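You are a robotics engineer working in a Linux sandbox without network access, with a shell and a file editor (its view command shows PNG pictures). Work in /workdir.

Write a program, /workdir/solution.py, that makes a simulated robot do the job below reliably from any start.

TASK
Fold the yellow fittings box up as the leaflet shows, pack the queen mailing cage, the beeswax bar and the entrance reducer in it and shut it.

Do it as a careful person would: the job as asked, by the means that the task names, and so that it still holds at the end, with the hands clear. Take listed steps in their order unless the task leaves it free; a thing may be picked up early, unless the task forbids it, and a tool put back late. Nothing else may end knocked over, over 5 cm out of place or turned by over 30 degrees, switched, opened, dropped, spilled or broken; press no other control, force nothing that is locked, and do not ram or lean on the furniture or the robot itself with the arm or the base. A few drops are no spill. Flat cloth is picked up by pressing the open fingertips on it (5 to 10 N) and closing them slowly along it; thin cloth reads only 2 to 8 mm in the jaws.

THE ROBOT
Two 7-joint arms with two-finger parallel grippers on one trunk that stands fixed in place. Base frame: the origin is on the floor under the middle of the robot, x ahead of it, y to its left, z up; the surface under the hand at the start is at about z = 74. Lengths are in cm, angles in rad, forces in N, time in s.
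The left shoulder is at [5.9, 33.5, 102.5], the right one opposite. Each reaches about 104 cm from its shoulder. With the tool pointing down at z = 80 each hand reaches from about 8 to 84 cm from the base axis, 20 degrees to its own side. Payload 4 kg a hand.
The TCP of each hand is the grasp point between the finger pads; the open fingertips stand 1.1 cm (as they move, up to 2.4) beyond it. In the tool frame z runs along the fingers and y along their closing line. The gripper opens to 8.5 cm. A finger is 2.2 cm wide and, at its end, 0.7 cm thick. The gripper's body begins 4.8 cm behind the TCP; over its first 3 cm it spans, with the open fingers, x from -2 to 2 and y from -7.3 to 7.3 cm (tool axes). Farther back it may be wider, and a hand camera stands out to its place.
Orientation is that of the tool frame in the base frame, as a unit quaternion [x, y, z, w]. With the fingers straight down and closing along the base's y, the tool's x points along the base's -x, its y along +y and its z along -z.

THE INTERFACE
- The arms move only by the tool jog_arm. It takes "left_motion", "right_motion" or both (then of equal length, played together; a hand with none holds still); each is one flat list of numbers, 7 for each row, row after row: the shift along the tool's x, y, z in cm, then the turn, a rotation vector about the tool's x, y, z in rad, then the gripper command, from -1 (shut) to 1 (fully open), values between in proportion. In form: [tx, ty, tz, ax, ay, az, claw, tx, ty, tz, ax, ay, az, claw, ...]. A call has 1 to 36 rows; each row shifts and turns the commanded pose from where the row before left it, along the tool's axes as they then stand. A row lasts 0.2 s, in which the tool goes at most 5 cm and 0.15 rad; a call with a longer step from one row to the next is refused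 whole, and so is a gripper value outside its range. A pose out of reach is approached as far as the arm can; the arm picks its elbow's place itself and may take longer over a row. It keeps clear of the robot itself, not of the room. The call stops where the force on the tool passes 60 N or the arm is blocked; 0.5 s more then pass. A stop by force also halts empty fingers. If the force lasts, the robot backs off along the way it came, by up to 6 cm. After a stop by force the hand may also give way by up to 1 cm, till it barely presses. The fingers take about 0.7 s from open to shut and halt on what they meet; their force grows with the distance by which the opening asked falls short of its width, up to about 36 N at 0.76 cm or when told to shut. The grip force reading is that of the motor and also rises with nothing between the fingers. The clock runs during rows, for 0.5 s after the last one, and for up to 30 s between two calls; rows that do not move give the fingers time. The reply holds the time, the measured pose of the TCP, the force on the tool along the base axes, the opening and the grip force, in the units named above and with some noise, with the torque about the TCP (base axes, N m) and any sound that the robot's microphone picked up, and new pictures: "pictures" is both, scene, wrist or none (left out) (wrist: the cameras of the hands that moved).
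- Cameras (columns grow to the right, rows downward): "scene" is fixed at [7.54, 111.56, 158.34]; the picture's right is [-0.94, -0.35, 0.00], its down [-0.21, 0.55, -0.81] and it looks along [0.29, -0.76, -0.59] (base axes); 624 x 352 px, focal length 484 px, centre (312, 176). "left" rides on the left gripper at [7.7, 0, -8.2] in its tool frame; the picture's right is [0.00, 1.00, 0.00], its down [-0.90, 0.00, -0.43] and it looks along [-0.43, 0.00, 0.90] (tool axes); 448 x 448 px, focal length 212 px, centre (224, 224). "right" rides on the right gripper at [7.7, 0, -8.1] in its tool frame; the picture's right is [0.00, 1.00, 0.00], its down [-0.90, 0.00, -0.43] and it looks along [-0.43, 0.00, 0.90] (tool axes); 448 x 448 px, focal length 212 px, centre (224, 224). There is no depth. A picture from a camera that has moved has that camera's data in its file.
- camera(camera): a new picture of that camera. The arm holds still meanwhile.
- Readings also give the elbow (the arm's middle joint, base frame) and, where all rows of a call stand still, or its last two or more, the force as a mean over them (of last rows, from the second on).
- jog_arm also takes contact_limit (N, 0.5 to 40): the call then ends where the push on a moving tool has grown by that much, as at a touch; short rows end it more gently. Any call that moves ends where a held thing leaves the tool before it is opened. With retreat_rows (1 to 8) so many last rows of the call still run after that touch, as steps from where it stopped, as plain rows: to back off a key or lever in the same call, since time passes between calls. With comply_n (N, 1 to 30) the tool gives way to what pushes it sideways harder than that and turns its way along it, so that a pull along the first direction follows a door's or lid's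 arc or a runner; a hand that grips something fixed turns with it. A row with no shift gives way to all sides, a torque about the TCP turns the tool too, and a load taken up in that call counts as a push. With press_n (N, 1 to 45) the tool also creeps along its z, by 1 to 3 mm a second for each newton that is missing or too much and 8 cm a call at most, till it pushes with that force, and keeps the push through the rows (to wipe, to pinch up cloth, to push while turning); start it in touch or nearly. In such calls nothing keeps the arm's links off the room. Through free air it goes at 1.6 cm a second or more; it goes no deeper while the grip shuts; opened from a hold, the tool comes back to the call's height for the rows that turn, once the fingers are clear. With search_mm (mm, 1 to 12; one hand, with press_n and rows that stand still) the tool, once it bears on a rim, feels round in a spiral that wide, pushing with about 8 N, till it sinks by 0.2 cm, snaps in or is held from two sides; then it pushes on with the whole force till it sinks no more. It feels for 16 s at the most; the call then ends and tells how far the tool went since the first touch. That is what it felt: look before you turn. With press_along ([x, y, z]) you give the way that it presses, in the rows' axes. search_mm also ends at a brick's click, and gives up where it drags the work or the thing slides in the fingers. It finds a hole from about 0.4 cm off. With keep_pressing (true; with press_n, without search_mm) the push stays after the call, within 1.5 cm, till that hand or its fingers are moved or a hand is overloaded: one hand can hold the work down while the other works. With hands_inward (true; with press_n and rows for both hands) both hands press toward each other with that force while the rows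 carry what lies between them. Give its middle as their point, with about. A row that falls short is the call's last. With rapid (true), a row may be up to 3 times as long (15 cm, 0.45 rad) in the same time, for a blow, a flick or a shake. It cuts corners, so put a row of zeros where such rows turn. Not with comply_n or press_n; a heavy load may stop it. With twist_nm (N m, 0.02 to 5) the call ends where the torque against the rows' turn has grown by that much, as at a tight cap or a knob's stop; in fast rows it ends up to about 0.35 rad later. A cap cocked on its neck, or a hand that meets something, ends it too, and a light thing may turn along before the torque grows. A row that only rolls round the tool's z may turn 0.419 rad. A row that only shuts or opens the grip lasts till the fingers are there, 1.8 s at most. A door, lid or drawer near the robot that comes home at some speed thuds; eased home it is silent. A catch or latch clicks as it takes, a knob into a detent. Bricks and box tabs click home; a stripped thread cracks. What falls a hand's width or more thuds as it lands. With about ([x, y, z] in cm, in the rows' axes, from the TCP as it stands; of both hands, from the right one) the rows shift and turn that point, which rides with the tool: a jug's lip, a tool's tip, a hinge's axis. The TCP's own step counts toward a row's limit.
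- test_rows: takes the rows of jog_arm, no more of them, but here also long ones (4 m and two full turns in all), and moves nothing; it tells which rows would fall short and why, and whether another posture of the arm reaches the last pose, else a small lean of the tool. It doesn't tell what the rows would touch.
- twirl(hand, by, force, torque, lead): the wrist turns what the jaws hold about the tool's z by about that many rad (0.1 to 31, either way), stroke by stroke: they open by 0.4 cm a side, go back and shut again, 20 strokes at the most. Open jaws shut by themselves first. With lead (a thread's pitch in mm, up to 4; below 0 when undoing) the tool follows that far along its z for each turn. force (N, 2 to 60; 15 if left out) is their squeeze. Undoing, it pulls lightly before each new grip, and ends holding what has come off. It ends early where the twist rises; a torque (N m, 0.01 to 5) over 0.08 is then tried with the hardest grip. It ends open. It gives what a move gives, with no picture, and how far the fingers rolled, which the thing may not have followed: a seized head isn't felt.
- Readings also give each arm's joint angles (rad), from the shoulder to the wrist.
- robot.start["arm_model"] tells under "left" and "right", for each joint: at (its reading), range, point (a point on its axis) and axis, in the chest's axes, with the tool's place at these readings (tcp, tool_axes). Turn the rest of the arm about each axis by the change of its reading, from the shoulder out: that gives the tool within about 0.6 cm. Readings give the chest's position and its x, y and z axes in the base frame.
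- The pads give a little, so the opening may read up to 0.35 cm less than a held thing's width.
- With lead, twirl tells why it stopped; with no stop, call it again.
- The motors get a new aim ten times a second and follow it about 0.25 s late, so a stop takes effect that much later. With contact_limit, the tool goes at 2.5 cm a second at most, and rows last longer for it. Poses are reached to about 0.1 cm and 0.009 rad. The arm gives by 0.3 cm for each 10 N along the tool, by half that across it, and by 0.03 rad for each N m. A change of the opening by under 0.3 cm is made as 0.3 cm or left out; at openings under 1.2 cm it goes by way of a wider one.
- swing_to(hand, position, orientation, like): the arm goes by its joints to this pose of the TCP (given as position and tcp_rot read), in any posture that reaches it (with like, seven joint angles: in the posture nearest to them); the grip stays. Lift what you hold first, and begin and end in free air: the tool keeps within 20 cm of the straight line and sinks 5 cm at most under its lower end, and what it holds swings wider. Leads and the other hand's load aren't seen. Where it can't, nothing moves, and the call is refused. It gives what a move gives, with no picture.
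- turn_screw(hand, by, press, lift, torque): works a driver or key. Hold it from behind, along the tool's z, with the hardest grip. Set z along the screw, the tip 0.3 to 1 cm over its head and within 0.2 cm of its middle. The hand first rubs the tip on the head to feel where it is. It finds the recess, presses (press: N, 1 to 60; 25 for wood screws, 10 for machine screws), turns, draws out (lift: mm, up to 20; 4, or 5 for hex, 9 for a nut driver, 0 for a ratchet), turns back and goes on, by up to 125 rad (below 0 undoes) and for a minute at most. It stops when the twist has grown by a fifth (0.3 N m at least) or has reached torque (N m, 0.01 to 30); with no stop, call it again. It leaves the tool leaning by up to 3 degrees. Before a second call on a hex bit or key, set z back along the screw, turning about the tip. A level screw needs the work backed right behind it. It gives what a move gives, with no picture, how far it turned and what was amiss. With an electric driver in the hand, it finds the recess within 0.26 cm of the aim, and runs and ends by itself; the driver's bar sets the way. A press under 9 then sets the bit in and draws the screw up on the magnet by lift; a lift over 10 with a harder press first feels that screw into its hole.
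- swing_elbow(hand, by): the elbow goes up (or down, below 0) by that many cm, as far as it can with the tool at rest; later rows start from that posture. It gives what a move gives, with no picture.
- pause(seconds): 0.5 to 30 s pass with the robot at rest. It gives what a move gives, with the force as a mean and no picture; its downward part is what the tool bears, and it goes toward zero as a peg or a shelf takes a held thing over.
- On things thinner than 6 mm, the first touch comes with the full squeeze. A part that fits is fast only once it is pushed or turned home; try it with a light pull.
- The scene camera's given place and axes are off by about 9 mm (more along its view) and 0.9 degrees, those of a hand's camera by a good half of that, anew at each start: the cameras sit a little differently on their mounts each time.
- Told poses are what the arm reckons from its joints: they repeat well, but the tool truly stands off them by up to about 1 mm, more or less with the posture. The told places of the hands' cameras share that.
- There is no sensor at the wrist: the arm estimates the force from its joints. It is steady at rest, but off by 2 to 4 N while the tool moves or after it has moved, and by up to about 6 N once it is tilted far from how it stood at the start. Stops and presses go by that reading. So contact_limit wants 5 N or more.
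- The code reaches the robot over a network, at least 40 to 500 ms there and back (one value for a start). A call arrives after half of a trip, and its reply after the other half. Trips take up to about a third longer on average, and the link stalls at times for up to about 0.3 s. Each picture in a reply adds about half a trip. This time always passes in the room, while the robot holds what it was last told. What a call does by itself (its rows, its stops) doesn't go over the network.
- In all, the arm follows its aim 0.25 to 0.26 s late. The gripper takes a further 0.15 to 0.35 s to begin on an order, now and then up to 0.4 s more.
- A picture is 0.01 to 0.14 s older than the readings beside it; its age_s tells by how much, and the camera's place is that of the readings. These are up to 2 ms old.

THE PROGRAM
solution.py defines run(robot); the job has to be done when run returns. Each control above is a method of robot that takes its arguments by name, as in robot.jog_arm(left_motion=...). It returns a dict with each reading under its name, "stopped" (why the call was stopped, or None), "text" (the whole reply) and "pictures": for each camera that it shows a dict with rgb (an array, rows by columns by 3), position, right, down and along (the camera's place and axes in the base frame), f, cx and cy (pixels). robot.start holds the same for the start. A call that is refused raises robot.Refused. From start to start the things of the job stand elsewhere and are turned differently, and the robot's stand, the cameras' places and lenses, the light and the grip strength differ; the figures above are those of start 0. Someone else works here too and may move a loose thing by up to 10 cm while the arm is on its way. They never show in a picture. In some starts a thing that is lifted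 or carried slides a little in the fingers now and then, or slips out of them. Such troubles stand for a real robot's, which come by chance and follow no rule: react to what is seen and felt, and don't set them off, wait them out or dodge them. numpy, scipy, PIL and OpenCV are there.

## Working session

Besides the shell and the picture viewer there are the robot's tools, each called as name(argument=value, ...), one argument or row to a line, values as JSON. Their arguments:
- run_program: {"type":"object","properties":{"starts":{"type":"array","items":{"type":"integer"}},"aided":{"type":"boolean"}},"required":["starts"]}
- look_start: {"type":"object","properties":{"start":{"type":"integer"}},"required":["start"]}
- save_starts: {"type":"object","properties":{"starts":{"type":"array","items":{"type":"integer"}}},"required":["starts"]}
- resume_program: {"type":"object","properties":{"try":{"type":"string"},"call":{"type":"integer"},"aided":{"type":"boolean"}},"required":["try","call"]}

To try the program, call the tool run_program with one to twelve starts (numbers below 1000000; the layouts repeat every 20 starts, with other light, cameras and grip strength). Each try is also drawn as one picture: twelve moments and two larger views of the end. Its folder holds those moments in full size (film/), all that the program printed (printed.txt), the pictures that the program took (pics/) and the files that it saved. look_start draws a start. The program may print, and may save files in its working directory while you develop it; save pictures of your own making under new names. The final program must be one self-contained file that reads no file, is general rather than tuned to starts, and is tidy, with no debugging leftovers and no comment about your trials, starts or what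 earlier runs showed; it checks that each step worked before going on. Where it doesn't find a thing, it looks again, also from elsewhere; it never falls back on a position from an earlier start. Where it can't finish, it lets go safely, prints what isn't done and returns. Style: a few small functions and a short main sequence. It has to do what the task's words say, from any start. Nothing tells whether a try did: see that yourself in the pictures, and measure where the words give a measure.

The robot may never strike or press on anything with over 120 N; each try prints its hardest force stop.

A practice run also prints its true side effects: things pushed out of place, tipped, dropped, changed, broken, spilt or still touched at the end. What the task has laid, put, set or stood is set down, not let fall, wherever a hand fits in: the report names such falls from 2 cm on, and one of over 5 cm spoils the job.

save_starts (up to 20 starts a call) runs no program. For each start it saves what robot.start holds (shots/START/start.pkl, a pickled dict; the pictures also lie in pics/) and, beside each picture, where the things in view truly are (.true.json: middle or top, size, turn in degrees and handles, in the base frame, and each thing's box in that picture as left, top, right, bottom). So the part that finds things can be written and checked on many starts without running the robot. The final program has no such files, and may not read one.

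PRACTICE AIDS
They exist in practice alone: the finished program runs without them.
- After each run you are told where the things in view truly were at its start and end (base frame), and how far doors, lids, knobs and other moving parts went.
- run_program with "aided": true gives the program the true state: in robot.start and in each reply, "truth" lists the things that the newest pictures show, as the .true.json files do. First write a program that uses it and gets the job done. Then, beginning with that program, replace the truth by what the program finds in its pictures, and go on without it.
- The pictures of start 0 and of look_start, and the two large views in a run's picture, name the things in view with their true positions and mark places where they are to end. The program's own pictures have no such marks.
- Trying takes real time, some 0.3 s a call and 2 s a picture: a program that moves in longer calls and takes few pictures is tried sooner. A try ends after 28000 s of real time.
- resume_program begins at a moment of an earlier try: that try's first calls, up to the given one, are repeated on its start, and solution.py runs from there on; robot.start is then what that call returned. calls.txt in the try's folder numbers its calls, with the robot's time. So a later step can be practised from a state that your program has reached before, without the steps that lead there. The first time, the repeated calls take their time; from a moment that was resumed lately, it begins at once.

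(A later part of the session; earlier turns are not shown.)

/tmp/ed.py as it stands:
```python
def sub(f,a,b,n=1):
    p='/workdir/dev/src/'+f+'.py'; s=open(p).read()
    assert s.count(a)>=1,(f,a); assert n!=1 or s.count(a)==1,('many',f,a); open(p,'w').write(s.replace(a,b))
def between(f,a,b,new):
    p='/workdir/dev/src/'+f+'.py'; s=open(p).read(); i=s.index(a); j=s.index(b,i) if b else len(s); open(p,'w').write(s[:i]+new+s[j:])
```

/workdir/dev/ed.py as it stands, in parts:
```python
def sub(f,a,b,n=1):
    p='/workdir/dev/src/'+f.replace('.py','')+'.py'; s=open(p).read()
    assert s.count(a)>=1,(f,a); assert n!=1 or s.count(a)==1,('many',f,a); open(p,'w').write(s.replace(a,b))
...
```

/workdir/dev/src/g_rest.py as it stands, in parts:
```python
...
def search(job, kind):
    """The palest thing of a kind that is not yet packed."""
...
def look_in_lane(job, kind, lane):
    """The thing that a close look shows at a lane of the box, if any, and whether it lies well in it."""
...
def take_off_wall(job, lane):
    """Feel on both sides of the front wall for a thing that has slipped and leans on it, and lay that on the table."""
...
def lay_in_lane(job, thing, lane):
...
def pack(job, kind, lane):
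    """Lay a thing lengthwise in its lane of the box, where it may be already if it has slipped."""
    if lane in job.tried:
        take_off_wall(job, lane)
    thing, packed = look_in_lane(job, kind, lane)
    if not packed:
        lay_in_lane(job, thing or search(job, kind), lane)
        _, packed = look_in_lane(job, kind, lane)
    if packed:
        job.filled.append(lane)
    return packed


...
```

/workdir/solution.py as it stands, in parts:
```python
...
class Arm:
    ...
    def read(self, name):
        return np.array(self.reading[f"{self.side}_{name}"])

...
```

```bash
cd /workdir; cat dev/src/f_steps.py
```

```text
# ---------------------------------------------------------------- folding

def hover(job, arm, pose_at, height=11.0):
    """Bring a hand over its place on the box, and follow the box if that has moved."""
    for _ in range(3):
        goal = pose_at(height)
        arm.travel(goal, height)
        job.look()
        if np.linalg.norm((pose_at(height) - goal)[:3]) < 1.0:
            return
    raise Trouble("the box keeps moving")


def keep_at_work_place(job):
    """Bring the box back if it has been moved far; the step then begins anew."""
    if np.any(np.abs(job.box.place - job.work_place) > [3, 4, 10]):
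        job.overview()
        if job.box.angles.get("inner wall", 0) > 80:
            clamp_front(job)
        else:
            slide_blank(job)
        raise Trouble("the box had been moved")


def pin(job, arm, u, v, yaw, lean=0.0, opening=3.0):
    """Hold the card down on the table with the fingertips."""
    off = (-1.1 * np.sign(round(attitude(yaw, 0, lean)[2, 0], 1)), 0)

    def pose_at(z):
        return arm.at((u, v, z), yaw, (0, lean), opening, off)

    hover(job, arm, pose_at)
    keep_at_work_place(job)
    arm.move([pose_at(1.5)])
    if not arm.touch(pose_at(-0.5)):
        raise Trouble("the hand found nothing to hold down")
    arm.press(30)


def across(arm, hinge, out, yaw):
    """Poses in the plane across a hinge: the fingers' inner side r out from it and z up."""
    off = (-1.1 * np.sign(attitude(yaw, 0, 0)[:2, 0] @ out), 0)
    return lambda r, z: arm.at((*np.add(hinge, np.multiply(out, r)), z), yaw, opening=3, off=off)


def pry_up(job, arm, at, width, top=70):
    """Raise a panel that lies flat: push the fingertips on its cut edge and lift that."""
    hover(job, arm, lambda z: at(width + 1, z))
    arm.move([at(width + 1, 0.8)])
    arm.touch(at(width + 1, -0.3))
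    floor = np.clip(arm.height(), 0.03, 0.12)
    radius = width - 1.3
    arm.move([at(width + 0.8, floor), at(radius, floor)], step=0.4)
    arc = [(radius + angle / 175, angle) for angle in range(10, top + 1, 10)]
    arm.move([at(r * cos(angle), floor + r * sin(angle)) for r, angle in arc], step=0.8)
    clear = width + 0.8
    arm.move([at(clear * cos(top), clear * sin(top)), at(width + 1.5, clear * sin(top))], step=1)


def sweep(at, width, first, last):
    """The way on which the fingers lead a raised panel from one angle to another."""
    radius = width - 0.75
    return [at(width * cos(angle) + 0.15, min(radius - 0.2, width * sin(angle) - 1.3)) if angle <= 90
            else at(radius * cos(angle) + 0.15 * sin(angle), 0.15 + radius * sin(angle) - 0.15 * cos(angle))
            for angle in np.linspace(first, last, int(abs(last - first) / 7) + 2)]


def get_under(job, arm, at, width, panel):
    """Put the fingertips beside a panel's edge, with that raised enough to go under it."""
    for _ in range(3):
        if job.box.angles.get(panel, 0) > 18:
            hover(job, arm, lambda z: at(width + 1.5, z))
            return arm.move([at(width + 1.5, 0.75)])
        pry_up(job, arm, at, width)
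        arm.travel(at(width - 2, 11))
        job.box.angles[panel] = 26
        job.look()
        job.measure(panel)
    raise Trouble(f"the {panel} does not lift")


def fold_side(job, side):
    """Fold a side well past upright, so that it springs back to upright."""
    folder, holder = (job.right, job.left) if side == NEAR else (job.left, job.right)
    panel = NAMES[side] + " side"
    at = across(folder, (8.65 * side, 0), (side, 0), 0 if side == NEAR else 180)
    folder.travel(at(9, 14))
    pin(job, holder, -5.5 * side, 0, 180 if side == NEAR else 0)
    get_under(job, folder, at, 4.8, panel)
    folder.move(sweep(at, 4.8, 25, 150))
    r, z = -3.9, 1.6
    for _ in range(12):
        folder.move([at(r, z)], step=0.3)
        if folder.height() < 1.85:
            break
        deeper = np.clip(folder.height() - 1.8, 0.15, 0.4)
        r, z = r - 0.4 * deeper, z - deeper
    folder.move(sweep(at, 4.8, 150, 75) + [at(3, 3.9), at(3, 11)])
    job.overview({panel: 85, NAMES[side] + " front ear": -34, NAMES[side] + " back ear": -34})
    return job.measure(panel) > 78


def fold_ear(job, arm, side, end, yaw):
    """Swing an ear in with the shut fingers, far enough that it stays square."""
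    half_u, half_v = (1.1, 0.8) if yaw % 180 == 0 else (0.8, 1.1)

    def behind(angle, z=1.3):
        gap = 0.15 + half_u * abs(cos(angle)) + half_v * abs(sin(angle))
        inward, along = 4 * sin(angle) - gap * cos(angle), 4 * cos(angle) + gap * sin(angle)
        lean = (10 * side * cos(angle), 10 * end * sin(angle))
        return arm.at((side * (8.65 - inward), end * (7.32 + along), z), yaw, lean)

    hover(job, arm, lambda z: behind(-62, z))
    angles = [*np.linspace(-62, 165, 24), 165, 165, 165, *np.linspace(150, 65, 7)]
    arm.move([behind(angle) for angle in angles] + [behind(65, 11)])


def fold_ears(job, arm, end, yaw, least):
    ears = {side: f"{name} {'front' if end == FRONT else 'back'} ear" for side, name in NAMES.items()}
    for side, ear in ears.items():
        if job.box.angles[ear] < least:
            fold_ear(job, arm, side, end, yaw)
            job.box.angles[ear] = 84
    job.overview()
    return min(job.measure(ear) for ear in ears.values()) >= least


def fold_front_ears(job):
    pin(job, job.left, 0, 6, 90, lean=25)
    job.box.angles.update({"near side": 82, "far side": 82})
    return fold_ears(job, job.right, FRONT, 0, 70)


def on_inner_wall(front_wall, wall_top, inner_wall, out):
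    """(v, z) of a point on the inner wall's outer face, at these angles of the three hinges."""
    a, b, c = np.cumsum([front_wall, wall_top, inner_wall])
    return np.array([-7.65 - 4.81 * cos(a) - 0.67 * cos(b) - out * cos(c) - 0.15 * sin(c),
                     0.15 + 4.81 * sin(a) + 0.67 * sin(b) + out * sin(c) - 0.15 * cos(c)])


def front_finger(arm, point, lean, opening, thickness=0.0):
    """The pose that brings the finger on the box's side to a point (v, z)."""
    return arm.at((4.5, *point), -180, (0, -lean), opening, (0, -opening / 2 - thickness))


def lift_front(job):
    """Bend the front panels up till a finger fits under their edge."""
    arm, angles = job.right, job.box.angles
    for _ in range(5):
        if angles.get("front wall", 0) < 30:
            pry_up(job, arm, across(arm, (0, -7.65), (0, -1), -90), 10.0, top=60)
            angles.update({"front wall": 8, "wall top": 12})
        hover(job, arm, lambda z: front_finger(arm, (-19.5, z), 40, 0, 0.7))
        if on_inner_wall(job.measure("front wall", "wall top"), angles["wall top"], 0, 4.5)[1] > 2.0:
            return
    raise Trouble("the front wall does not lift")


def roll_front(job):
    """Raise the front wall and roll the inner wall down over the ears, between the jaws."""
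    arm = job.right
    finger = functools.partial(front_finger, arm)
    arm.move([finger((-19.5, 3), 40, 0, 0.7)])
    arm.move([finger((v, 1.4), 40, 0, 0.7) for v in (-19.5, -15.3)], step=1, contact_limit=15)
    points = [on_inner_wall(11 + 77 * f, 12 + 10 * f, 1 + 5 * f, 3.2) for f in np.linspace(0, 1, 10)]
    arm.move([finger(point, 40, np.interp(point[1], [5, 8], [0, 5.35]), 0.7) for point in points], step=1)
    arm.move([finger(on_inner_wall(90, top, inner, 3.3), 40, 5.35, thickness)
              for top, inner, thickness in ((35, 10, 0.5), (48, 16, 0.25), (60, 24, 0))], step=0.4)
    way = []
    for top, inner in ((65, 35), (65, 53), (66, 69), (68, 82), (70, 92), (75, 97), (80, 100)):
        point = on_inner_wall(90, top, inner, 3.3)
        jaws = point - [-7.8, min(2.4, point[1])]
        way.append(finger(point, np.degrees(np.arctan2(jaws[1], jaws[0])), np.hypot(*jaws)))
    arm.move(way, step=0.3, twist=3)


def seat_tabs(job):
    """With the walls pinched together, press on the wall top till the tabs click into the slots."""
    left, right = job.left, job.right

    def pose_at(z):
        return left.at((-6, -7.0, z), 0, (-14, 12), off=(1.1, 0))

    left.travel(pose_at(6.6), 10)
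    left.touch(pose_at(4.5))
    for _ in range(3):
        if left.clicks + right.clicks < 2:
            right.grip(0.3)
            left.press(35)
            right.grip(1.22)


def fold_front(job):
    pin(job, job.left, 0, 6, 90, lean=25)
    job.left.clicks = job.right.clicks = 0
    lift_front(job)
    roll_front(job)
    seat_tabs(job)
    if not job.left.clicks + job.right.clicks:
        job.overview({"front wall": 50, "wall top": 55, "inner wall": 55})
        return False
    job.overview({"front wall": 89.5, "wall top": 87, "inner wall": 93.5, "near side": 89.3, "far side": 89.3,
                  "near front ear": 89.6, "far front ear": 89.6})
    return True


def clamp_pose(arm, z=2.2, opening=0.0, tilt=0.0):
    """The jaws on either side of the front wall, with the tray tilted about its front edge."""
    tip = turn(x=tilt) @ [0, 0.48, z] - [0, 7.8, 0]
    return arm.at(tip, -180, (0, -tilt), opening)


def move_tray(job, place):
    """Slide the box to a place with the hand that clamps its front wall."""
    job.box.place = place
    job.right.move([clamp_pose(job.right)], step=0.7, twist=1)


def clamp_front(job):
    arm = job.right
    hover(job, arm, lambda z: clamp_pose(arm, z, 3.5))
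    if arm.move([clamp_pose(arm, 6, 3.5), clamp_pose(arm, 2.2, 3.5)], step=1, contact_limit=10):
        raise Trouble("the fingers came down on the front wall")
    if not 0.6 < arm.grip(0) < 1.4:
        raise Trouble("the front wall is not between the fingers")
    if np.any(np.abs(job.box.place - job.work_place) > [2, 2, 5]):
        move_tray(job, job.work_place)


def fold_back_ears(job):
    clamp_front(job)
    return fold_ears(job, job.left, BACK, 270, 80)


def on_lid(back_wall, lid, out):
    """(v, z) of a point on the lid's outer face, at these angles of the two hinges."""
    slope = back_wall + lid
    return np.array([7.65 + 4.81 * cos(back_wall) + out * cos(slope) + 0.15 * sin(slope),
                     0.15 + 4.81 * sin(back_wall) + out * sin(slope) - 0.15 * cos(slope)])


def under_lid(arm, point, u=0.0):
    return arm.at((u, *point), 180, (0, 50), off=(0, 0.7))


def raise_back(job):
    """Raise the back wall with the lid.

    The right hand, clamped on the front wall, draws the tray clear of what stands to the left
    and tips it, so that the other hand gets under the lid.
    """
    left, right = job.left, job.right
    out = 12.6 if job.box.angles.get("flap", 0) > 30 else 16.5
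    clamp_front(job)
    move_tray(job, job.work_place - [0, 11, 0])
    left.travel(under_lid(left, (32.5, 1.6)), 22)
    right.move([clamp_pose(right, tilt=10)], twist=3)
    if left.move([under_lid(left, (12.46 + out, 1.6))], step=1, contact_limit=10):
        raise Trouble("the hand does not get under the lid")
    right.move([clamp_pose(right)], twist=3)
    angles = [*range(10, 91, 10), 90, 70, 50, 35, 20]
    way = [under_lid(left, on_lid(angle, 8, np.interp(angle, [40, 80], [out, 10]))) for angle in angles]
    left.move(way + [under_lid(left, (32.5, 10))], step=2)
    left.rise(22)
    move_tray(job, job.work_place)
    job.overview({"back wall": 37, "lid": 5})
    return job.measure("back wall", "lid") > 14 and job.box.angles["back wall"] + job.box.angles["lid"] > 23


def lay_lid_back(job):
    """Lay the lid on the table again, where its wings and flap can be creased."""
    arm = job.left
    clamp_front(job)
    points = [on_lid(angle, 0, 12) + [-0.8 * sin(angle), 0.3 + 0.8 * cos(angle)] for angle in range(55, 0, -10)]
    arm.travel(arm.at((0, 14, 20), 180, (0, 15)), 22)
    arm.move([arm.at((0, *point), 180, (0, 15)) for point in points + [(24.4, 0.45)] * 3], step=2)
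    job.overview({"back wall": 7, "lid": 4})
    return job.measure("back wall", "lid") < 15


def firm_front(job):
    """Press the inner wall right down again, as clamping the front wall works it up a little."""
    arm = job.right

    def pose_at(z):
        return arm.at((0, -7.0, z), -180, (0, 12))

    hover(job, arm, pose_at)
    arm.move([pose_at(6.6)])
    if not arm.touch(pose_at(4.5)):
        raise Trouble("the hand missed the front wall")
    arm.press(30)
    height = arm.height()
    arm.rise(11)
    return height < 5.4


def crease(job, panel, hinge, out, yaw, top):
    """Fold a wing or the flap over to top; it keeps a good half of that."""
    arm = job.left
    at = across(arm, hinge, out, yaw)
    arm.travel(arm.at((0, 35, 17), max(yaw, 60), opening=3), 17)
    pin(job, job.right, 3 if out[0] < 0 else -3, 16.5, -90, lean=-30, opening=4.5)
    job.box.flat = "lid"
    get_under(job, arm, at, 3.9, panel)
    dwell = [at(-3.2, 0.3)] + [at(-3.2, -0.1)] * 3 if top > 160 else sweep(at, 3.9, top, top)
    arm.move(sweep(at, 3.9, 25, top) + dwell + sweep(at, 3.9, top, 50) + [at(3.5, 3), at(3.5, 11)])
    kept = 0.57 * (top - 12)
    job.overview({panel: kept})
    return job.measure(panel) > kept - 12


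# ---------------------------------------------------------------- shutting

def astride_lid(arm, lid, opening, tilt):
    """One finger on the lid and the other outside the flap; tilt turns the hand off the lid's plane."""
    return arm.at((3, *on_lid(90, lid, 8)), 180, (0, 90 - lid - tilt), opening, (0, -opening / 2))


def shut_lid(job):
    """Swing the lid over, squeeze the flap in behind the front wall and push the lid home."""
    left, right = job.left, job.right

    def on_wall(z):
        return right.at((-3, -7.4, z), -180, (0, -45), 1.5, (0, -0.75))

    hover(job, right, on_wall)
    keep_at_work_place(job)
    right.move([on_wall(6)])
    right.touch(on_wall(4.5))
    right.press(15)
    job.look()
    edge = on_lid(job.measure("back wall", "lid"), job.box.angles["lid"], 14.3)
    left.travel(under_lid(left, (edge[0] + 4, 7), 3), 22)
    stations = [(22, 5, 11), (45, 8, 12), (60, 8, 11), (75, 8, 10)] + [(90, lid, 8.5) for lid in (10, 20, 30, 40)]
    left.move([under_lid(left, on_lid(*station), 3) for station in stations], step=2)
    left.move([astride_lid(left, 45, 0, 0)] + [astride_lid(left, 45, min(w, 8.4), -3) for w in range(11)])
    left.move([astride_lid(left, 52, 8.4, 5), astride_lid(left, 58, 8.4, 17)], step=1)
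    left.move([astride_lid(left, 58, 8.4 - 2.2 * f, 17 + 9 * f) for f in (*np.linspace(0, 1, 7), 1, 1)])
    left.move([astride_lid(left, lid, 6.2, 26) for lid in (65, 70, 75, 78)], step=0.3)
    left.move([astride_lid(left, 78, 6.2 + 1.2 * f, 26 - 8 * f) for f in np.linspace(0, 1, 4)]
              + [astride_lid(left, 80, 7.4, 8)])
    right.aim = right.measured()
    right.move([right.shifted(-8 * attitude(*right.aim[3:6])[:, 2])], step=1)
    left.move([astride_lid(left, lid, 7.4, tilt) for lid, tilt in ((86, -2), (90, -7), (92, -9))], step=0.5)
    job.overview({"back wall": 88, "lid": 92, "flap": 87, "near wing": 89, "far wing": 89})
    tucked = job.measure("back wall", "lid") + job.box.angles["lid"] > 174
    return tucked and min(job.measure(name + " wing") for name in NAMES.values()) > 35
```

```bash
cd /workdir; cat dev/src/a_head.py dev/src/b_model.py dev/src/c_box.py
```

```text
"""Fold the yellow fittings box as its leaflet shows, pack the three things and shut it.

Lengths are in cm and angles in degrees. The box frame stands on the table under the middle of
the box's floor: u runs across the box, away from the robot, and v along it, toward the lid.
A hand's pose is the vector (x, y, z of the TCP, yaw, lean toward x, lean toward y, opening);
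at yaw 0 its camera is on the robot's side, and the lean is the way that its wrist is tipped.
"""
import collections
import functools
import itertools
import re

import cv2
import numpy as np
from scipy.optimize import least_squares
from scipy.spatial.transform import Rotation

TABLE = 74.0
NEAR, FAR = -1, 1
FRONT, BACK = -1, 1
NAMES = {NEAR: "near", FAR: "far"}


class Trouble(Exception):
    """A step did not go as it should."""


def sin(angle):
    return np.sin(np.radians(angle))


def cos(angle):
    return np.cos(np.radians(angle))


def turn(x=0.0, y=0.0, z=0.0):
    return Rotation.from_rotvec([x, y, z], degrees=True).as_matrix()


# ---------------------------------------------------------------- what the box looks like

def both_halves(*corners):
    return [*corners, *[(-u, v) for u, v in corners[::-1]]]


def cut_out_blank():
    """Each panel's parent, a point on its hinge, the way out from that and its corners, lying flat."""
    panels = {
        "floor": (None, (0, 0), (0, 0), both_halves((8.65, -7.65), (8.65, 7.65))),
        "front wall": ("floor", (0, -7.65), (0, -1), both_halves((8.75, -7.65), (8.75, -12.46))),
        "wall top": ("front wall", (0, -12.46), (0, -1), both_halves((8.35, -12.46), (8.35, -13.13))),
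        "inner wall": ("wall top", (0, -13.13), (0, -1), both_halves((8.35, -13.13), (8.05, -17.7))),
        "back wall": ("floor", (0, 7.65), (0, 1), both_halves((8.65, 7.65), (8.65, 12.46))),
        "lid": ("back wall", (0, 12.46), (0, 1), both_halves((8.2, 12.46), (8.2, 26.75))),
        "flap": ("lid", (0, 26.75), (0, 1), both_halves((7.7, 26.75), (6.55, 30.65)))}
    shapes = {
        "side": ((8.65, -7.32), (13.45, -7.32), (13.45, 7.32), (8.65, 7.32)),
        "front ear": ((9.0, -7.32), (13.2, -7.32), (13.2, -11.5), (12.2, -13.33), (9.0, -13.33)),
        "back ear": ((8.95, 7.32), (13.2, 7.32), (13.2, 11.1), (12.2, 12.85), (8.95, 12.85)),
        "wing": ((8.2, 13), (9.65, 13.7), (11.15, 15.25), (12.15, 17.6), (12.15, 24.5), (8.2, 26.05)),
        "tab": ((3, -17.7), (6.3, -17.7), (6.3, -18), (3, -18)),
        "slot": ((2.9, -7.2), (6.55, -7.2), (6.55, -6.8), (2.9, -6.8))}
    for side, name in NAMES.items():
        hinges = {"side": ("floor", (8.65 * side, 0), (side, 0)), "wing": ("lid", (8.2 * side, 0), (side, 0)),
                  "front ear": (name + " side", (0, -7.32), (0, -1)), "back ear": (name + " side", (0, 7.32), (0, 1)),
                  "tab": ("inner wall", (0, 0), (0, 0)), "slot": ("floor", (0, 0), (0, 0))}
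        for part, corners in shapes.items():
            panels[f"{name} {part}"] = *hinges[part], [(side * u, v) for u, v in corners]
    return panels


PANELS = cut_out_blank()


def slab(corners, thickness, axes, origin, shades):
    """A solid to be painted: its two faces, its normal, and the shades of its rim and its faces."""
    faces = np.array([[(*corner, z) for corner in corners] for z in (0, thickness)]) @ axes.T + origin
    return faces, axes[:, 2], shades


def box_solids(place, angles, flat="floor"):
    """The panels of the box at a place (x, y, heading), with these hinges bent and one panel lying flat."""
    frames = {None: (np.eye(3), np.zeros(3))}
    for name, (parent, hinge, out, _) in PANELS.items():
        (axes, origin), pivot = frames[parent], np.array([*hinge, 0.15])
        fold = turn(*angles.get(name, 0) * np.array([out[1], -out[0]]))
        frames[name] = axes @ fold, origin + axes @ (pivot - fold @ pivot)
    lie = turn(z=place[2]) @ frames[flat][0].T
    start = [*place[:2], TABLE] - lie @ frames[flat][1]
    return [slab(corners, 0.3, lie @ frames[name][0], start + lie @ frames[name][1],
                 (1, 0) if "slot" in name else (0.3, 1)) for name, (*_, corners) in PANELS.items()]


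def rim_points(solids):
    """Points along the rims of solids, and the way that the rim runs at each."""
    rings = [faces[1] for faces, _, _ in solids]
    corners = np.concatenate(rings)
    sides = np.concatenate([np.roll(ring, -1, axis=0) for ring in rings]) - corners
    counts = (np.linalg.norm(sides, axis=1) / 0.613).astype(int)
    shares = np.concatenate([(np.arange(count) + 0.5) / max(count, 1) for count in counts])
    corners, sides = np.repeat(corners, counts, axis=0), np.repeat(sides, counts, axis=0)
    return corners + shares[:, None] * sides, sides / np.linalg.norm(sides, axis=1, keepdims=True)


# ---------------------------------------------------------------- matching models to pictures

def ramp(value, low, high):
    return np.clip((value - low) / (high - low), 0, 1).astype(np.float32)


def pick(image, pixels):
    return cv2.remap(image, pixels.astype(np.float32), None, cv2.INTER_LINEAR)


def edge_field(image, shrink):
    """Which way each edge of an image faces, with faint and strong edges made nearly alike."""
    small = cv2.resize(image, None, fx=1 / shrink, fy=1 / shrink, interpolation=cv2.INTER_AREA)
    small = cv2.GaussianBlur(small.astype(np.float32), (0, 0), 1.0)
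    across, down = cv2.Sobel(small, -1, 1, 0), cv2.Sobel(small, -1, 0, 1)
    strength = np.sqrt(cv2.GaussianBlur(across ** 2 + down ** 2, (0, 0), 2) + 60 ** 2)
    return np.dstack([across / strength, down / strength])


class View:
    """A picture with its camera; mount corrects the camera's told place (cm) and axes (degrees)."""

    def __init__(self, picture, opening, mount=np.zeros(6)):
        self.picture, self.mount = picture, mount
        self.rgb = picture["rgb"].astype(np.float32)
        self.clear = np.ones(self.rgb.shape[:2], np.float32)
        hand = both_halves((18 + 11 * opening, 243 + 3 * opening), (224, 410 - 11 * opening), (224, 448))
        between = both_halves((8.5 * opening - 13, 240), (10.5 * opening - 10, 365))
        cv2.fillConvexPoly(self.clear, np.int32(np.add(hand, [224, 0])), 0)
        cv2.fillConvexPoly(self.clear, np.int32(np.add(between, [224, 0])), float(opening > 2))
        red, green, blue = cv2.split(self.rgb)
        yellow = np.maximum(red - blue, 3 * (red - 200)).clip(0)  # or white with glare
        self.attend(0.7 * (yellow + green * ramp(yellow, 29, 64)))

    def attend(self, feature):
        """Choose the image whose edges are matched."""
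        self.edges = {shrink: edge_field(feature, shrink) for shrink in (1, 2, 4)}

    def camera(self):
        axes = np.transpose([self.picture[name] for name in ("right", "down", "along")])
        return self.picture["position"] + axes @ self.mount[:3], axes @ turn(*self.mount[3:])

    def project(self, points):
        origin, axes = self.camera()
        seen = (points - origin) @ axes
        centre = self.picture["cx"] - 0.5, self.picture["cy"] - 0.5
        return self.picture["f"] * seen[..., :2] / np.maximum(seen[..., 2:], 0.5) + centre

    def paint(self, solids):
        """The solids as this camera would see them, at twice its resolution."""
        image, origin = np.zeros(np.multiply(self.clear.shape, 2), np.uint8), self.camera()[0]
        middles = np.array([faces[1].mean(0) for faces, _, _ in solids])
        order = middles[:, 2] - 0.02 * np.linalg.norm(middles - origin, axis=1) + [s[2][1] == 0 for s in solids]
        for index in np.argsort(order):
            faces, normal, (rim, face) = solids[index]
            front = int(normal @ (origin - middles[index]) > 0)
            corners = np.int32(16 * (2 * self.project(faces) + 0.5))
            if face:
                cv2.fillConvexPoly(image, cv2.convexHull(corners.reshape(-1, 2)), 255 * rim, shift=4)
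            light = 0.55 + 0.45 * max(-0.4, normal[2] * (2 * front - 1))
            cv2.fillConvexPoly(image, corners[front], 255 * face * light, shift=4)
        return image

    def expected(self, solids, shrink):
        clear = self.clear[::shrink, ::shrink, None]
        return edge_field(self.paint(solids), 2 * shrink) * clear

    def marks(self, solids, shrink):
        """For each rim point: the normal of its edge, how far along that the edge is seen, and a weight."""
        points, along = rim_points(solids)
        pixels = self.project(points)
        normals = (self.project(points + 0.1 * along) - pixels)[:, ::-1] * [1, -1]
        normals /= np.linalg.norm(normals, axis=1, keepdims=True) + 1e-9
        lines = ((pixels + 0.5) / shrink - 0.5)[:, None] + np.arange(-8, 9)[:, None] * normals[:, None]
        model, seen = (np.sum(pick(field, lines) * normals[:, None], axis=2)
                       for field in (self.expected(solids, shrink), self.edges[shrink]))
        model = model[:, 5:12] * np.hanning(9)[1:-1]
        fits = np.stack([np.sum(model * seen[:, k:k + 7], axis=1) for k in range(11)], axis=1)
        best = np.argmax(fits[:, 1:-1] - 0.05 * np.abs(np.arange(-4, 5)), axis=1)
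        before, peak, after = (fits[np.arange(len(best)), best + k] for k in range(3))
        shift = best - 4 + np.clip((after - before) / np.maximum(4 * peak - 2 * before - 2 * after, 1e-3), -1, 1)
        return normals, np.sum(normals * pixels, axis=1) + shrink * shift, np.clip(peak / 4 - 0.3, 0, 1)


def agreement(views, solids, shrink=2):
    """How much edge the solids should show, and how much of that the pictures hold."""
    fields = [(view.expected(solids, shrink), view.edges[shrink]) for view in views]
    return np.sum([(np.vdot(model, model), np.vdot(model, seen)) for model, seen in fields], axis=0)


def fit(views, solids_at, guess, slack, shrinks=(4, 2, 1, 1)):
    """The values near a guess at which the solids' rims lie on the edges seen; slack says how near."""
    values = guess = np.array(guess, float)
    for shrink in shrinks:
        marks = [view.marks(solids_at(values), shrink) for view in views]

        def misfit(trial):
            points = rim_points(solids_at(trial))[0]
            gaps = np.concatenate([np.sum(normals * view.project(points), axis=1) - goals
                                   for view, (normals, goals, _) in zip(views, marks)]) / shrink
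            weights = np.concatenate([weights for _, _, weights in marks])
            return np.append(weights * np.sign(gaps) * np.sqrt(np.log1p((2 * gaps) ** 2)), (trial - guess) / slack)

        values = least_squares(misfit, values, x_scale=slack, max_nfev=12).x
    solids_at(values)
    return values


# ---------------------------------------------------------------- finding the box and the things

def tints(view):
    """How much redder, bluer and brighter than the green table each pixel is, as logarithms."""
    red, green, blue = cv2.split(np.log(cv2.GaussianBlur(view.rgb, (0, 0), 0.8) + 4))
    red, blue = red - green, blue - green
    table = (view.clear > 0) & (red < 0.04) & (red > -0.25) & (blue < -0.08) & (green > 3.5)
    return [part - np.median(np.append(part[table], [usual] * 999))
            for part, usual in ((red, -0.08), (blue, -0.22), (green, 4.5))]


def table_mask(view):
    red, blue, bright = tints(view)
    alike = ramp(abs(red), 0.14, 0.1) * ramp(abs(blue + 0.05), 0.3, 0.2) * ramp(abs(bright + 0.4), 1.1, 0.9)
    return alike * (view.rgb[..., 0] < 240)


def card_mask(view):
    red, blue, _ = tints(view)
    return np.maximum(ramp(red - blue, 0.4, 0.8), 0.5 * (view.rgb[..., 0] > 245))


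def bar_mask(view, painted):
    """The cage and the wax: redder than the table or, before the box, unlike the card around them."""
    red, blue, _ = tints(view)
    colours, card = np.uint8(np.clip(80 * np.dstack([red, -blue, red]) + 40, 0, 255)), painted > 100
    around = np.where(card[..., None], colours, np.median(np.vstack([colours[card], [0, 0, 0]]), axis=0))
    around = cv2.resize(cv2.medianBlur(np.uint8(around[::4, ::4]), 35), card.shape)
    unlike = ramp(np.linalg.norm(colours.astype(float) - around, axis=2), 12, 24)
    on_box = cv2.dilate(painted, np.ones((5, 5))) > 0
    warm = np.maximum(ramp(red, 0.04, 0.12), ramp(view.rgb[..., 0], 200, 235))
    return warm * np.where(on_box, unlike * cv2.erode(np.uint8(card), np.ones((5, 5))), 1)


def reducer_mask(view, painted):
    return ramp(tints(view)[0], -0.12, -0.28)


Kind = collections.namedtuple("Kind", "length width height mask sharpness")
Thing = collections.namedtuple("Thing", "warmth kind place")
BAR, REDUCER = Kind(8.3, 3.3, 1.85, bar_mask, 0.78), Kind(11.0, 1.9, 1.9, reducer_mask, 0.5)


def table_grid(xs, ys):
    return np.stack(np.broadcast_arrays(np.array(xs, float)[:, None], np.array(ys), TABLE), axis=-1)


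def best_place(views, masks, points, weights, grid, headings):
    """The score and the place (x, y, heading) at which weighted points fall best on the masks."""
    grid, best = grid.reshape(-1, 1, 3), (-np.inf, None)
    for heading in headings:
        scores = sum(pick(mask * view.clear, view.project(grid + points @ turn(z=heading).T)) @ weights
                     for view, mask in zip(views, masks))
        if scores.max() > best[0]:
            best = scores.max(), np.array([*grid[scores.argmax(), 0, :2], heading])
    return best


def fit_thing(view, kind, place):
    """The share of its edges that is seen, the place and the shape of a thing, lying flat or on its side."""
    tries = []
    for across, up in {(kind.width, kind.height), (kind.height, kind.width)}:
        def solids(at):
            corners = both_halves((kind.length / 2, -across / 2), (kind.length / 2, across / 2))
            return [slab(corners, up, turn(z=at[2]), [*at[:2], TABLE], (0.9, 1))]

        fitted = fit([view], solids, place, np.array([2, 2, 15]))
        expected, found = agreement([view], solids(fitted))
        tries.append((found / max(expected, 100), fitted, view.paint(solids(fitted))[::2, ::2] > 0))
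    return max(tries, key=lambda one: one[0])


def sharpness(view, shape):
    """The share of a shape's outline along which the picture has a sharp edge, as a shadow has not."""
    steps = cv2.morphologyEx(cv2.GaussianBlur(view.rgb, (0, 0), 1), cv2.MORPH_GRADIENT, np.ones((3, 3))).max(axis=2)
    outline = cv2.Canny(np.uint8(255 * shape), 50, 50) * view.clear > 0
    return np.mean(np.append(ramp(cv2.dilate(steps, np.ones((5, 5))), 10, 20)[outline], 0))


def find_things(view, kind, box):
    """The things of a kind that a view shows, the palest first."""
    painted, (red, blue, _) = view.paint(box.solids())[::2, ::2], tints(view)
    mask = kind.mask(view, painted).astype(np.float32)
    signs = mask - np.maximum(table_mask(view), painted > 0) * (1 - mask)
    ring = np.array([(x, y, 0) for x in np.linspace(-0.5, 0.5, 7) for y in (-0.5, 0.5)] + [(-0.5, 0, 0), (0.5, 0, 0)])
    points = np.vstack([ring * [kind.length - 1.5, kind.width / 3, 0], ring * [kind.length + 3.5, kind.width + 3.5, 0]])
    grid = table_grid(*np.add.outer(view.picture["position"][:2], np.arange(-26, 26, 0.8)))
    view.attend(255 * mask)
    things = []
    for _ in range(3):
        score, place = best_place([view], [signs], points + [0, 0, 1.2], np.repeat([1, -1], len(ring)) / len(ring),
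                                  grid, range(0, 180, 12))
        if score < 1:
            break
        share, place, shape = fit_thing(view, kind, place)
        DEBUG.append((score, share, place, sharpness(view, shape)))
        if share > 0.6 and score + share > 2 and sharpness(view, shape) > kind.sharpness:
            things.append(Thing(np.median((red - blue)[shape]), kind, place))
        signs = np.where(cv2.dilate(np.uint8(shape), np.ones((7, 7))), -1, signs).astype(np.float32)
    return sorted(things, key=lambda thing: thing.warmth)


def free_table(views, box, grid):
    """Which points of a grid some view shows to be bare table or the blank."""
    masks = [np.maximum(table_mask(view), cv2.dilate(view.paint(box.solids())[::2, ::2], np.ones((7, 7))) > 0)
             for view in views]
    return np.max([pick(mask * view.clear, view.project(grid)) for view, mask in zip(views, masks)], axis=0) > 0.5


class Box:
    """Where the box stands and how far its hinges are bent."""

    def __init__(self):
        self.place, self.angles, self.flat = None, {}, "floor"

    def solids(self, place=None, angles=()):
        return box_solids(self.place if place is None else place, {**self.angles, **dict(angles)}, self.flat)

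    def find(self, views):
        """Search the whole table for the box."""
        points = []
        for faces, _, _ in self.solids((0, 0, 0)):
            rim, middle = rim_points([(faces, 0, 0)])[0], faces[1].mean(0)
            points += [middle + share * (rim[::int(4 / share)] - middle) - [0, 0, TABLE] for share in (0.4, 0.8)]
        points, masks = np.vstack(points), [card_mask(view) - table_mask(view) for view in views]
        grid, headings = table_grid(np.arange(24, 72, 1.5), np.arange(-12, 48, 1.5)), range(-60, 61, 5)
        for _ in range(2):
            x, y, heading = self.place = best_place(views, masks, points, np.ones(len(points)), grid, headings)[1]
            grid, headings = table_grid(*np.add.outer([x, y], np.arange(-3, 3, 0.5))), heading + np.arange(-6, 7)
        return self.settle(views, coarse=True)

    def follow(self, views):
        """Bring the place up to date, searching ever more widely while the pictures fit badly."""
        start, tries = self.place, []
        wider = functools.partial(self.settle, coarse=True)
        for search, enough in ((self.settle, 0.75), (wider, 0.45), (self.find, 0)):
            self.place = start
            tries.append((search(views) - 0.02 * len(tries), *self.place))
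            if max(tries)[0] > enough:
                break
        share, *place = max(tries)
        self.place = np.array(place)
        if share < 0.3:
            raise Trouble("the box cannot be made out")

    def measure(self, views, *panels):
        """Try panels at all of their angles and keep those that the pictures bear out best."""
        def score(angles):
            expected, found = agreement(views, self.solids(angles=zip(panels, angles)))
            return found - 0.3 * expected

        spans = [range(-48, 121, 4) if "ear" in panel else range(0, 109, 4) for panel in panels]
        self.angles.update(zip(panels, max(itertools.product(*spans), key=score)))
        self.settle(views, panels)
        return self.angles[panels[0]]

    def settle(self, views, panels=(), coarse=False):
        """Fit the place and the bent hinges. Tells what share of the box's edges is then seen."""
        names = list(self.angles)
        values = fit(views, lambda trial: self.solids(trial[:3], zip(names, trial[3:])),
                     [*self.place, *self.angles.values()],
                     np.array([1, 1, 2, *[4 if name in panels else 1 for name in names]]), (4, 2, 1, 1)[not coarse:])
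        expected, found = agreement(views, self.solids(values[:3], zip(names, values[3:])))
        self.place = values[:3]
        self.angles.update((name, angle) for name, angle in zip(names, values[3:]) if name in panels)
        return found / max(expected, 300)
```

```bash
cd /workdir; cat > /tmp/e.py <<'EOF'
exec(open('/workdir/dev/ed.py').read())
sub('g_rest.py','''    """Lay a thing lengthwise in its lane of the box, where it may be already if it has slipped."""
    if lane in job.tried:
        take_off_wall(job, lane)
    thing, packed = look_in_lane(job, kind, lane)
    if not packed:
        lay_in_lane(job, thing or search(job, kind), lane)
        _, packed = look_in_lane(job, kind, lane)
    if packed:
''','''    """Lay a thing lengthwise in its lane of the box. One that has slipped is taken up and laid anew."""
    thing = None
    if lane in job.tried:
        take_off_wall(job, lane)
        thing, _ = look_in_lane(job, kind, lane)
    lay_in_lane(job, thing or search(job, kind), lane)
    _, packed = look_in_lane(job, kind, lane)
    if packed:
''')
EOF
cat dev/ed.py; python3 /tmp/e.py; cp dev/hook_drop.py dev/hook_drop_in.py; sed -i 's/DROPS\[.todo.\]=.*/DROPS["todo"]=[(rng.uniform(-3,0.2),7,rng.random()<.4) if rng.random()<.6 else (0.2,rng.uniform(2,7),False) for _ in range(NDROP)]/' dev/hook_drop_in.py; dev/mk3 "'pack the queen'" None None runs/062_start212/state_539.pk && cat dev/hook_drop_in.py >> solution.py
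```

```text
def sub(f,a,b,n=1):
    p='/workdir/dev/src/'+f.replace('.py','')+'.py'; s=open(p).read()
    assert s.count(a)>=1,(f,a); assert n!=1 or s.count(a)==1,('many',f,a); open(p,'w').write(s.replace(a,b))
def between(f,a,b,new):
    p='/workdir/dev/src/'+f.replace('.py','')+'.py'; s=open(p).read(); i=s.index(a); j=s.index(b,i) if b else len(s); open(p,'w').write(s[:i]+new+s[j:])
```

resume_program(
  try="062_start212",
  call=539,
  aided=true,
)

```text
start 212: the program ran to its end; ended at 1571 s after 242 calls; force stops 0; side effects: kit cage was dropped, not set down; queen mailing cage was let fall 6 cm into its place; picture: runs/070_start212/film.png
truly, at the start (base frame, cm): yellow fittings box middle [37.6, 18.3, 74.1], turned 23.0 degrees; queen mailing cage middle [27.5, -2.7, 75.0], turned -174.0 degrees; yellow fittings box inside top [37.5, 18.5, 74.3], turned 23.0 degrees; beeswax bar middle [44.5, -7.2, 74.9], turned 97.0 degrees; entrance reducer middle [55.9, 1.3, 74.9], turned -113.0 degrees; fittings box leaflet middle [68.3, 35.0, 87.3], turned -74.0 degrees; yellow fittings box right back ear middle [43.9, 31.8, 74.1], turned to 0.0 degrees (shut 90.0, open 0.0); yellow fittings box right lid wing middle [39.2, 40.6, 74.1], turned to 0.0 degrees (shut 90.0, open 0.0); yellow fittings box inner wall middle [43.6, 4.0, 74.1], turned to 0.0 degrees (shut 90.0, open 0.0); yellow fittings box wall top middle [42.5, 6.5, 74.1], turned to -0.0 degrees (shut 90.0, open 0.0); yellow fittings box right side middle [47.8, 22.6, 74.1], turned to 0.0 degrees (shut 90.0, open 0.0); yellow fittings box front wall middle [41.5, 9.0, 74.1], turned to -0.0 degrees (shut 90.0, open 0.0); yellow fittings box right front ear middle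 [51.7, 13.1, 74.1], turned to -0.0 degrees (shut 90.0, open 0.0); yellow fittings box back wall middle [33.7, 27.6, 74.1], turned to -0.0 degrees (shut 90.0, open 0.0); yellow fittings box lid middle [30.0, 36.4, 74.1], turned to 0.0 degrees (shut 90.0, open 0.0); yellow fittings box left front ear middle [31.4, 4.6, 74.1], turned to -0.0 degrees (shut 90.0, open 0.0)
truly, at the end (base frame, cm): yellow fittings box middle [34.8, 18.7, 74.1], turned -16.0 degrees; queen mailing cage middle [29.6, 18.2, 75.3], turned 77.0 degrees; yellow fittings box inside top [34.9, 18.9, 74.3], turned -16.0 degrees; beeswax bar middle [63.8, -4.3, 74.9], turned 169.0 degrees; entrance reducer middle [35.9, -18.3, 74.9], turned -10.0 degrees; yellow fittings box lid flap middle [41.4, 42.3, 85.6], turned to 50.5 degrees (shut 90.0, open 0.0); yellow fittings box wall top middle [32.9, 11.6, 79.0], turned to 80.8 degrees (shut 90.0, open 0.0); yellow fittings box left side middle [26.5, 21.0, 76.6], turned to 90.3 degrees (shut 90.0, open 0.0); yellow fittings box inner wall middle [33.0, 12.0, 76.7], turned to 98.2 degrees (shut 90.0, open 0.0); yellow fittings box front wall middle [32.8, 11.3, 76.6], turned to 89.5 degrees (shut 90.0, open 0.0); yellow fittings box lid middle [39.7, 36.2, 79.8], turned to 9.5 degrees (shut 90.0, open 0.0); yellow fittings box left lid wing middle [31.6, 37.7, 81.5], turned to 89.5 degrees (shut 90.0, open 0.0); yellow fittings box right lid wing middle [47.4, 33.3, 81.5], turned to 89.6 degrees (shut 90.0, open 0.0); yellow fittings box left back ear middle [31.1, 27.6, 76.5], turned to 84.3 degrees (shut 90.0, open 0.0); yellow fittings box right side middle [43.2, 16.4, 76.6], turned to 88.9 degrees (shut 90.0, open 0.0); yellow fittings box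 right back ear middle [42.6, 24.4, 76.6], turned to 84.4 degrees (shut 90.0, open 0.0)
truly, parts that move: yellow fittings box right back ear turns from 90 (shut) to 0 (open) degrees: 0 at the start, 0 to 84.7 on the way, 84.4 at the end; yellow fittings box right lid wing turns from 90 (shut) to 0 (open) degrees: 0 at the start, 0 to 89.7 on the way, 89.6 at the end; yellow fittings box inner wall turns from 90 (shut) to 0 (open) degrees: 0 at the start, 0 to 98.2 on the way, 98.2 at the end; yellow fittings box wall top turns from 90 (shut) to 0 (open) degrees: -0 at the start, -0 to 80.8 on the way, 80.8 at the end; yellow fittings box right side turns from 90 (shut) to 0 (open) degrees: 0 at the start, 0 to 88.9 on the way, 88.9 at the end; yellow fittings box front wall turns from 90 (shut) to 0 (open) degrees: -0 at the start, -0 to 89.5 on the way, 89.5 at the end; yellow fittings box right front ear turns from 90 (shut) to 0 (open) degrees: -0 at the start, -0 to -0 on the way, -0 at the end; yellow fittings box back wall turns from 90 (shut) to 0 (open) degrees: -0 at the start, -0 to 25.3 on the way, 22.8 at the end
pack: drop -0.8 7.0 0
pack: drop -2.1 7.0 0
pack: a finger came down on something beside the thing
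pack: a finger came down on something beside the thing
pack: a finger came down on something beside the thing
pack: a finger came down on something beside the thing
pack: a finger came down on something beside the thing
pack: the thing is no longer where it was
```

```bash
cd /workdir; cat runs/070*/log.txt; grep -n "pick_up\|set_down" runs/070*/moves.txt | cut -c1-110; ls runs/070*/pics | tail -50 | grep png | tr '\n' ' '
```

```text
  12 look3 [36.8  19.69 -0.62] moved [-0.02 -0.31 -0.24] err [-0.06 -0.15 -0.27] q 0.47
0 pack the queen mailing: 1:q0.2b0.4 2:q0.3b0.3 => TROUBLE
  !! pack: drop -0.8 7.0 0
25 pack the queen mailing: WALL[ q(-0.0 -1.0 z1.3 a-4 t0)] 5:q0.2 LANE[-0.0 -0.8 ok | q(-0.0 -1.0 z1.3 a-4 t0)] 6:q0.3 => TROUBLE
  !! pack: drop -2.1 7.0 0
61 pack the queen mailing: WALL[ q(-0.4 -2.0 z1.3 a1 t0)] 9: LANE[none | q(-0.4 -2.0 z1.3 a1 t0)] 10:b0.5 11:b0.5 12:q0.5 13:q0.8 => TROUBLE
  !! pack: a finger came down on something beside the thing
97 pack the queen mailing: WALL[ q(-0.4 -2.0 z1.3 a1 t0)] 15: LANE[none | q(-0.6 -2.0 z1.3 a1 t0)] 16:b0.4 17:b0.4 18:q0.2 19:q0.7 => TROUBLE
  !! pack: a finger came down on something beside the thing
133 pack the queen mailing: WALL[ q(-0.3 -2.0 z1.3 a1 t0)] 21:q0.6 LANE[-0.5 -1.4 ok | q(-0.5 -2.0 z1.3 a0 t0)] 22:q0.7 => TROUBLE
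  !! pack: a finger came down on something beside the thing
162 pack the queen mailing: WALL[ q(-0.3 -2.0 z1.3 a1 t0)] 24:q0.6 LANE[0.2 -1.4 ok | q(0.2 -2.0 z1.3 a-4 t0)] 25:q0.7 => TROUBLE
  !! pack: a finger came down on something beside the thing
191 pack the queen mailing: WALL[ q(-0.3 -2.1 z1.3 a2 t0)] 27:q0.8 LANE[-0.6 -1.3 ok | q(-0.5 -2.1 z1.3 a1 t0)] 28:q0.8 => TROUBLE
  !! pack: a finger came down on something beside the thing
220 pack the queen mailing: WALL[ q(-0.2 -2.0 z1.3 a3 t0)] 30:q0.5 LANE[0.1 -1.4 ok | q(0.1 -1.9 z1.3 a-1 t0)] 31: => TROUBLE
  !! pack: the thing is no longer where it was
FAILED pack the queen mailing cage
t 1571 rms [0.03 0.14 0.16]
4:6 pick_up r tip [ 24.45 -34.22   6.03] F [-1.  1. -0.] w 5.48  [36.81, -25.19, 129.98] [0.265, 0.859, -0.108
5:7 pick_up r tip [ 24.49 -34.2    0.57] F [1. 0. 0.] w 5.48  [38.91, -24.71, 127.39] [0.264, 0.939, -0.11, 1.
33:43 pick_up r tip [-4.68 -1.45  6.01] F [-1.  1.  1.] w 5.52  [26.31, -8.68, 130.18] [0.894, 0.859, -0.365, 
34:44 pick_up r tip [-4.56 -1.45  1.11] F [ 1. -1.  7.] w 5.56  [27.4, -7.0, 127.7] [0.897, 0.932, -0.344, 1.3
66:88 pick_up r tip [-5.06 -1.53  6.05] F [1. 2. 0.] w 5.48  [18.0, -3.8, 130.41] [1.197, 0.845, 0.175, 1.323,
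67:89 pick_up r tip [-5.04 -1.54  4.34] F [2. 1. 2.] w 5.48 touch [18.49, -3.29, 129.6] [1.19, 0.869, 0.164, 1
93:124 pick_up r tip [-5.12 -1.52  6.07] F [ 1.  0. -1.] w 5.52  [17.41, -3.9, 130.61] [1.215, 0.834, 0.185, 1
94:125 pick_up r tip [-5.17 -1.46  4.36] F [1. 2. 2.] w 5.52 touch [17.8, -3.3, 129.91] [1.21, 0.859, 0.176, 1
115:151 pick_up r tip [-5.15 -1.5   6.  ] F [0. 1. 2.] w 5.52  [26.2, -8.8, 130.3] [0.894, 0.855, -0.417, 1.39
116:152 pick_up r tip [-5.13 -1.54  4.4 ] F [-0.  0.  2.] w 5.56 touch [26.61, -8.19, 129.61] [0.895, 0.878, -
138:180 pick_up r tip [-4.42 -1.54  6.07] F [ 1.  1. -0.] w 5.52  [26.3, -8.89, 130.41] [0.89, 0.852, -0.424, 
139:181 pick_up r tip [-4.33 -1.61  4.38] F [1. 1. 1.] w 5.52 touch [26.71, -8.33, 129.61] [0.892, 0.876, -0.4
161:209 pick_up r tip [-5.11 -1.61  6.07] F [-1. -0.  0.] w 5.52  [26.4, -10.01, 131.21] [0.864, 0.827, -0.456
162:210 pick_up r tip [-5.03 -1.61  4.42] F [1. 2. 2.] w 5.52 touch [26.81, -9.31, 130.4] [0.869, 0.852, -0.44
684_right.png 687_right.png 696_left.png 697_right.png 712_right.png 717_right.png 719_right.png 721_right.png 724_right.png 733_left.png 734_right.png 749_right.png 752_right.png 763_left.png 764_right.png 778_right.png 781_right.png 793_left.png 794_right.png 808_right.png 811_right.png 822_left.png 823_right.png 838_right.png 841_right.png 
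```

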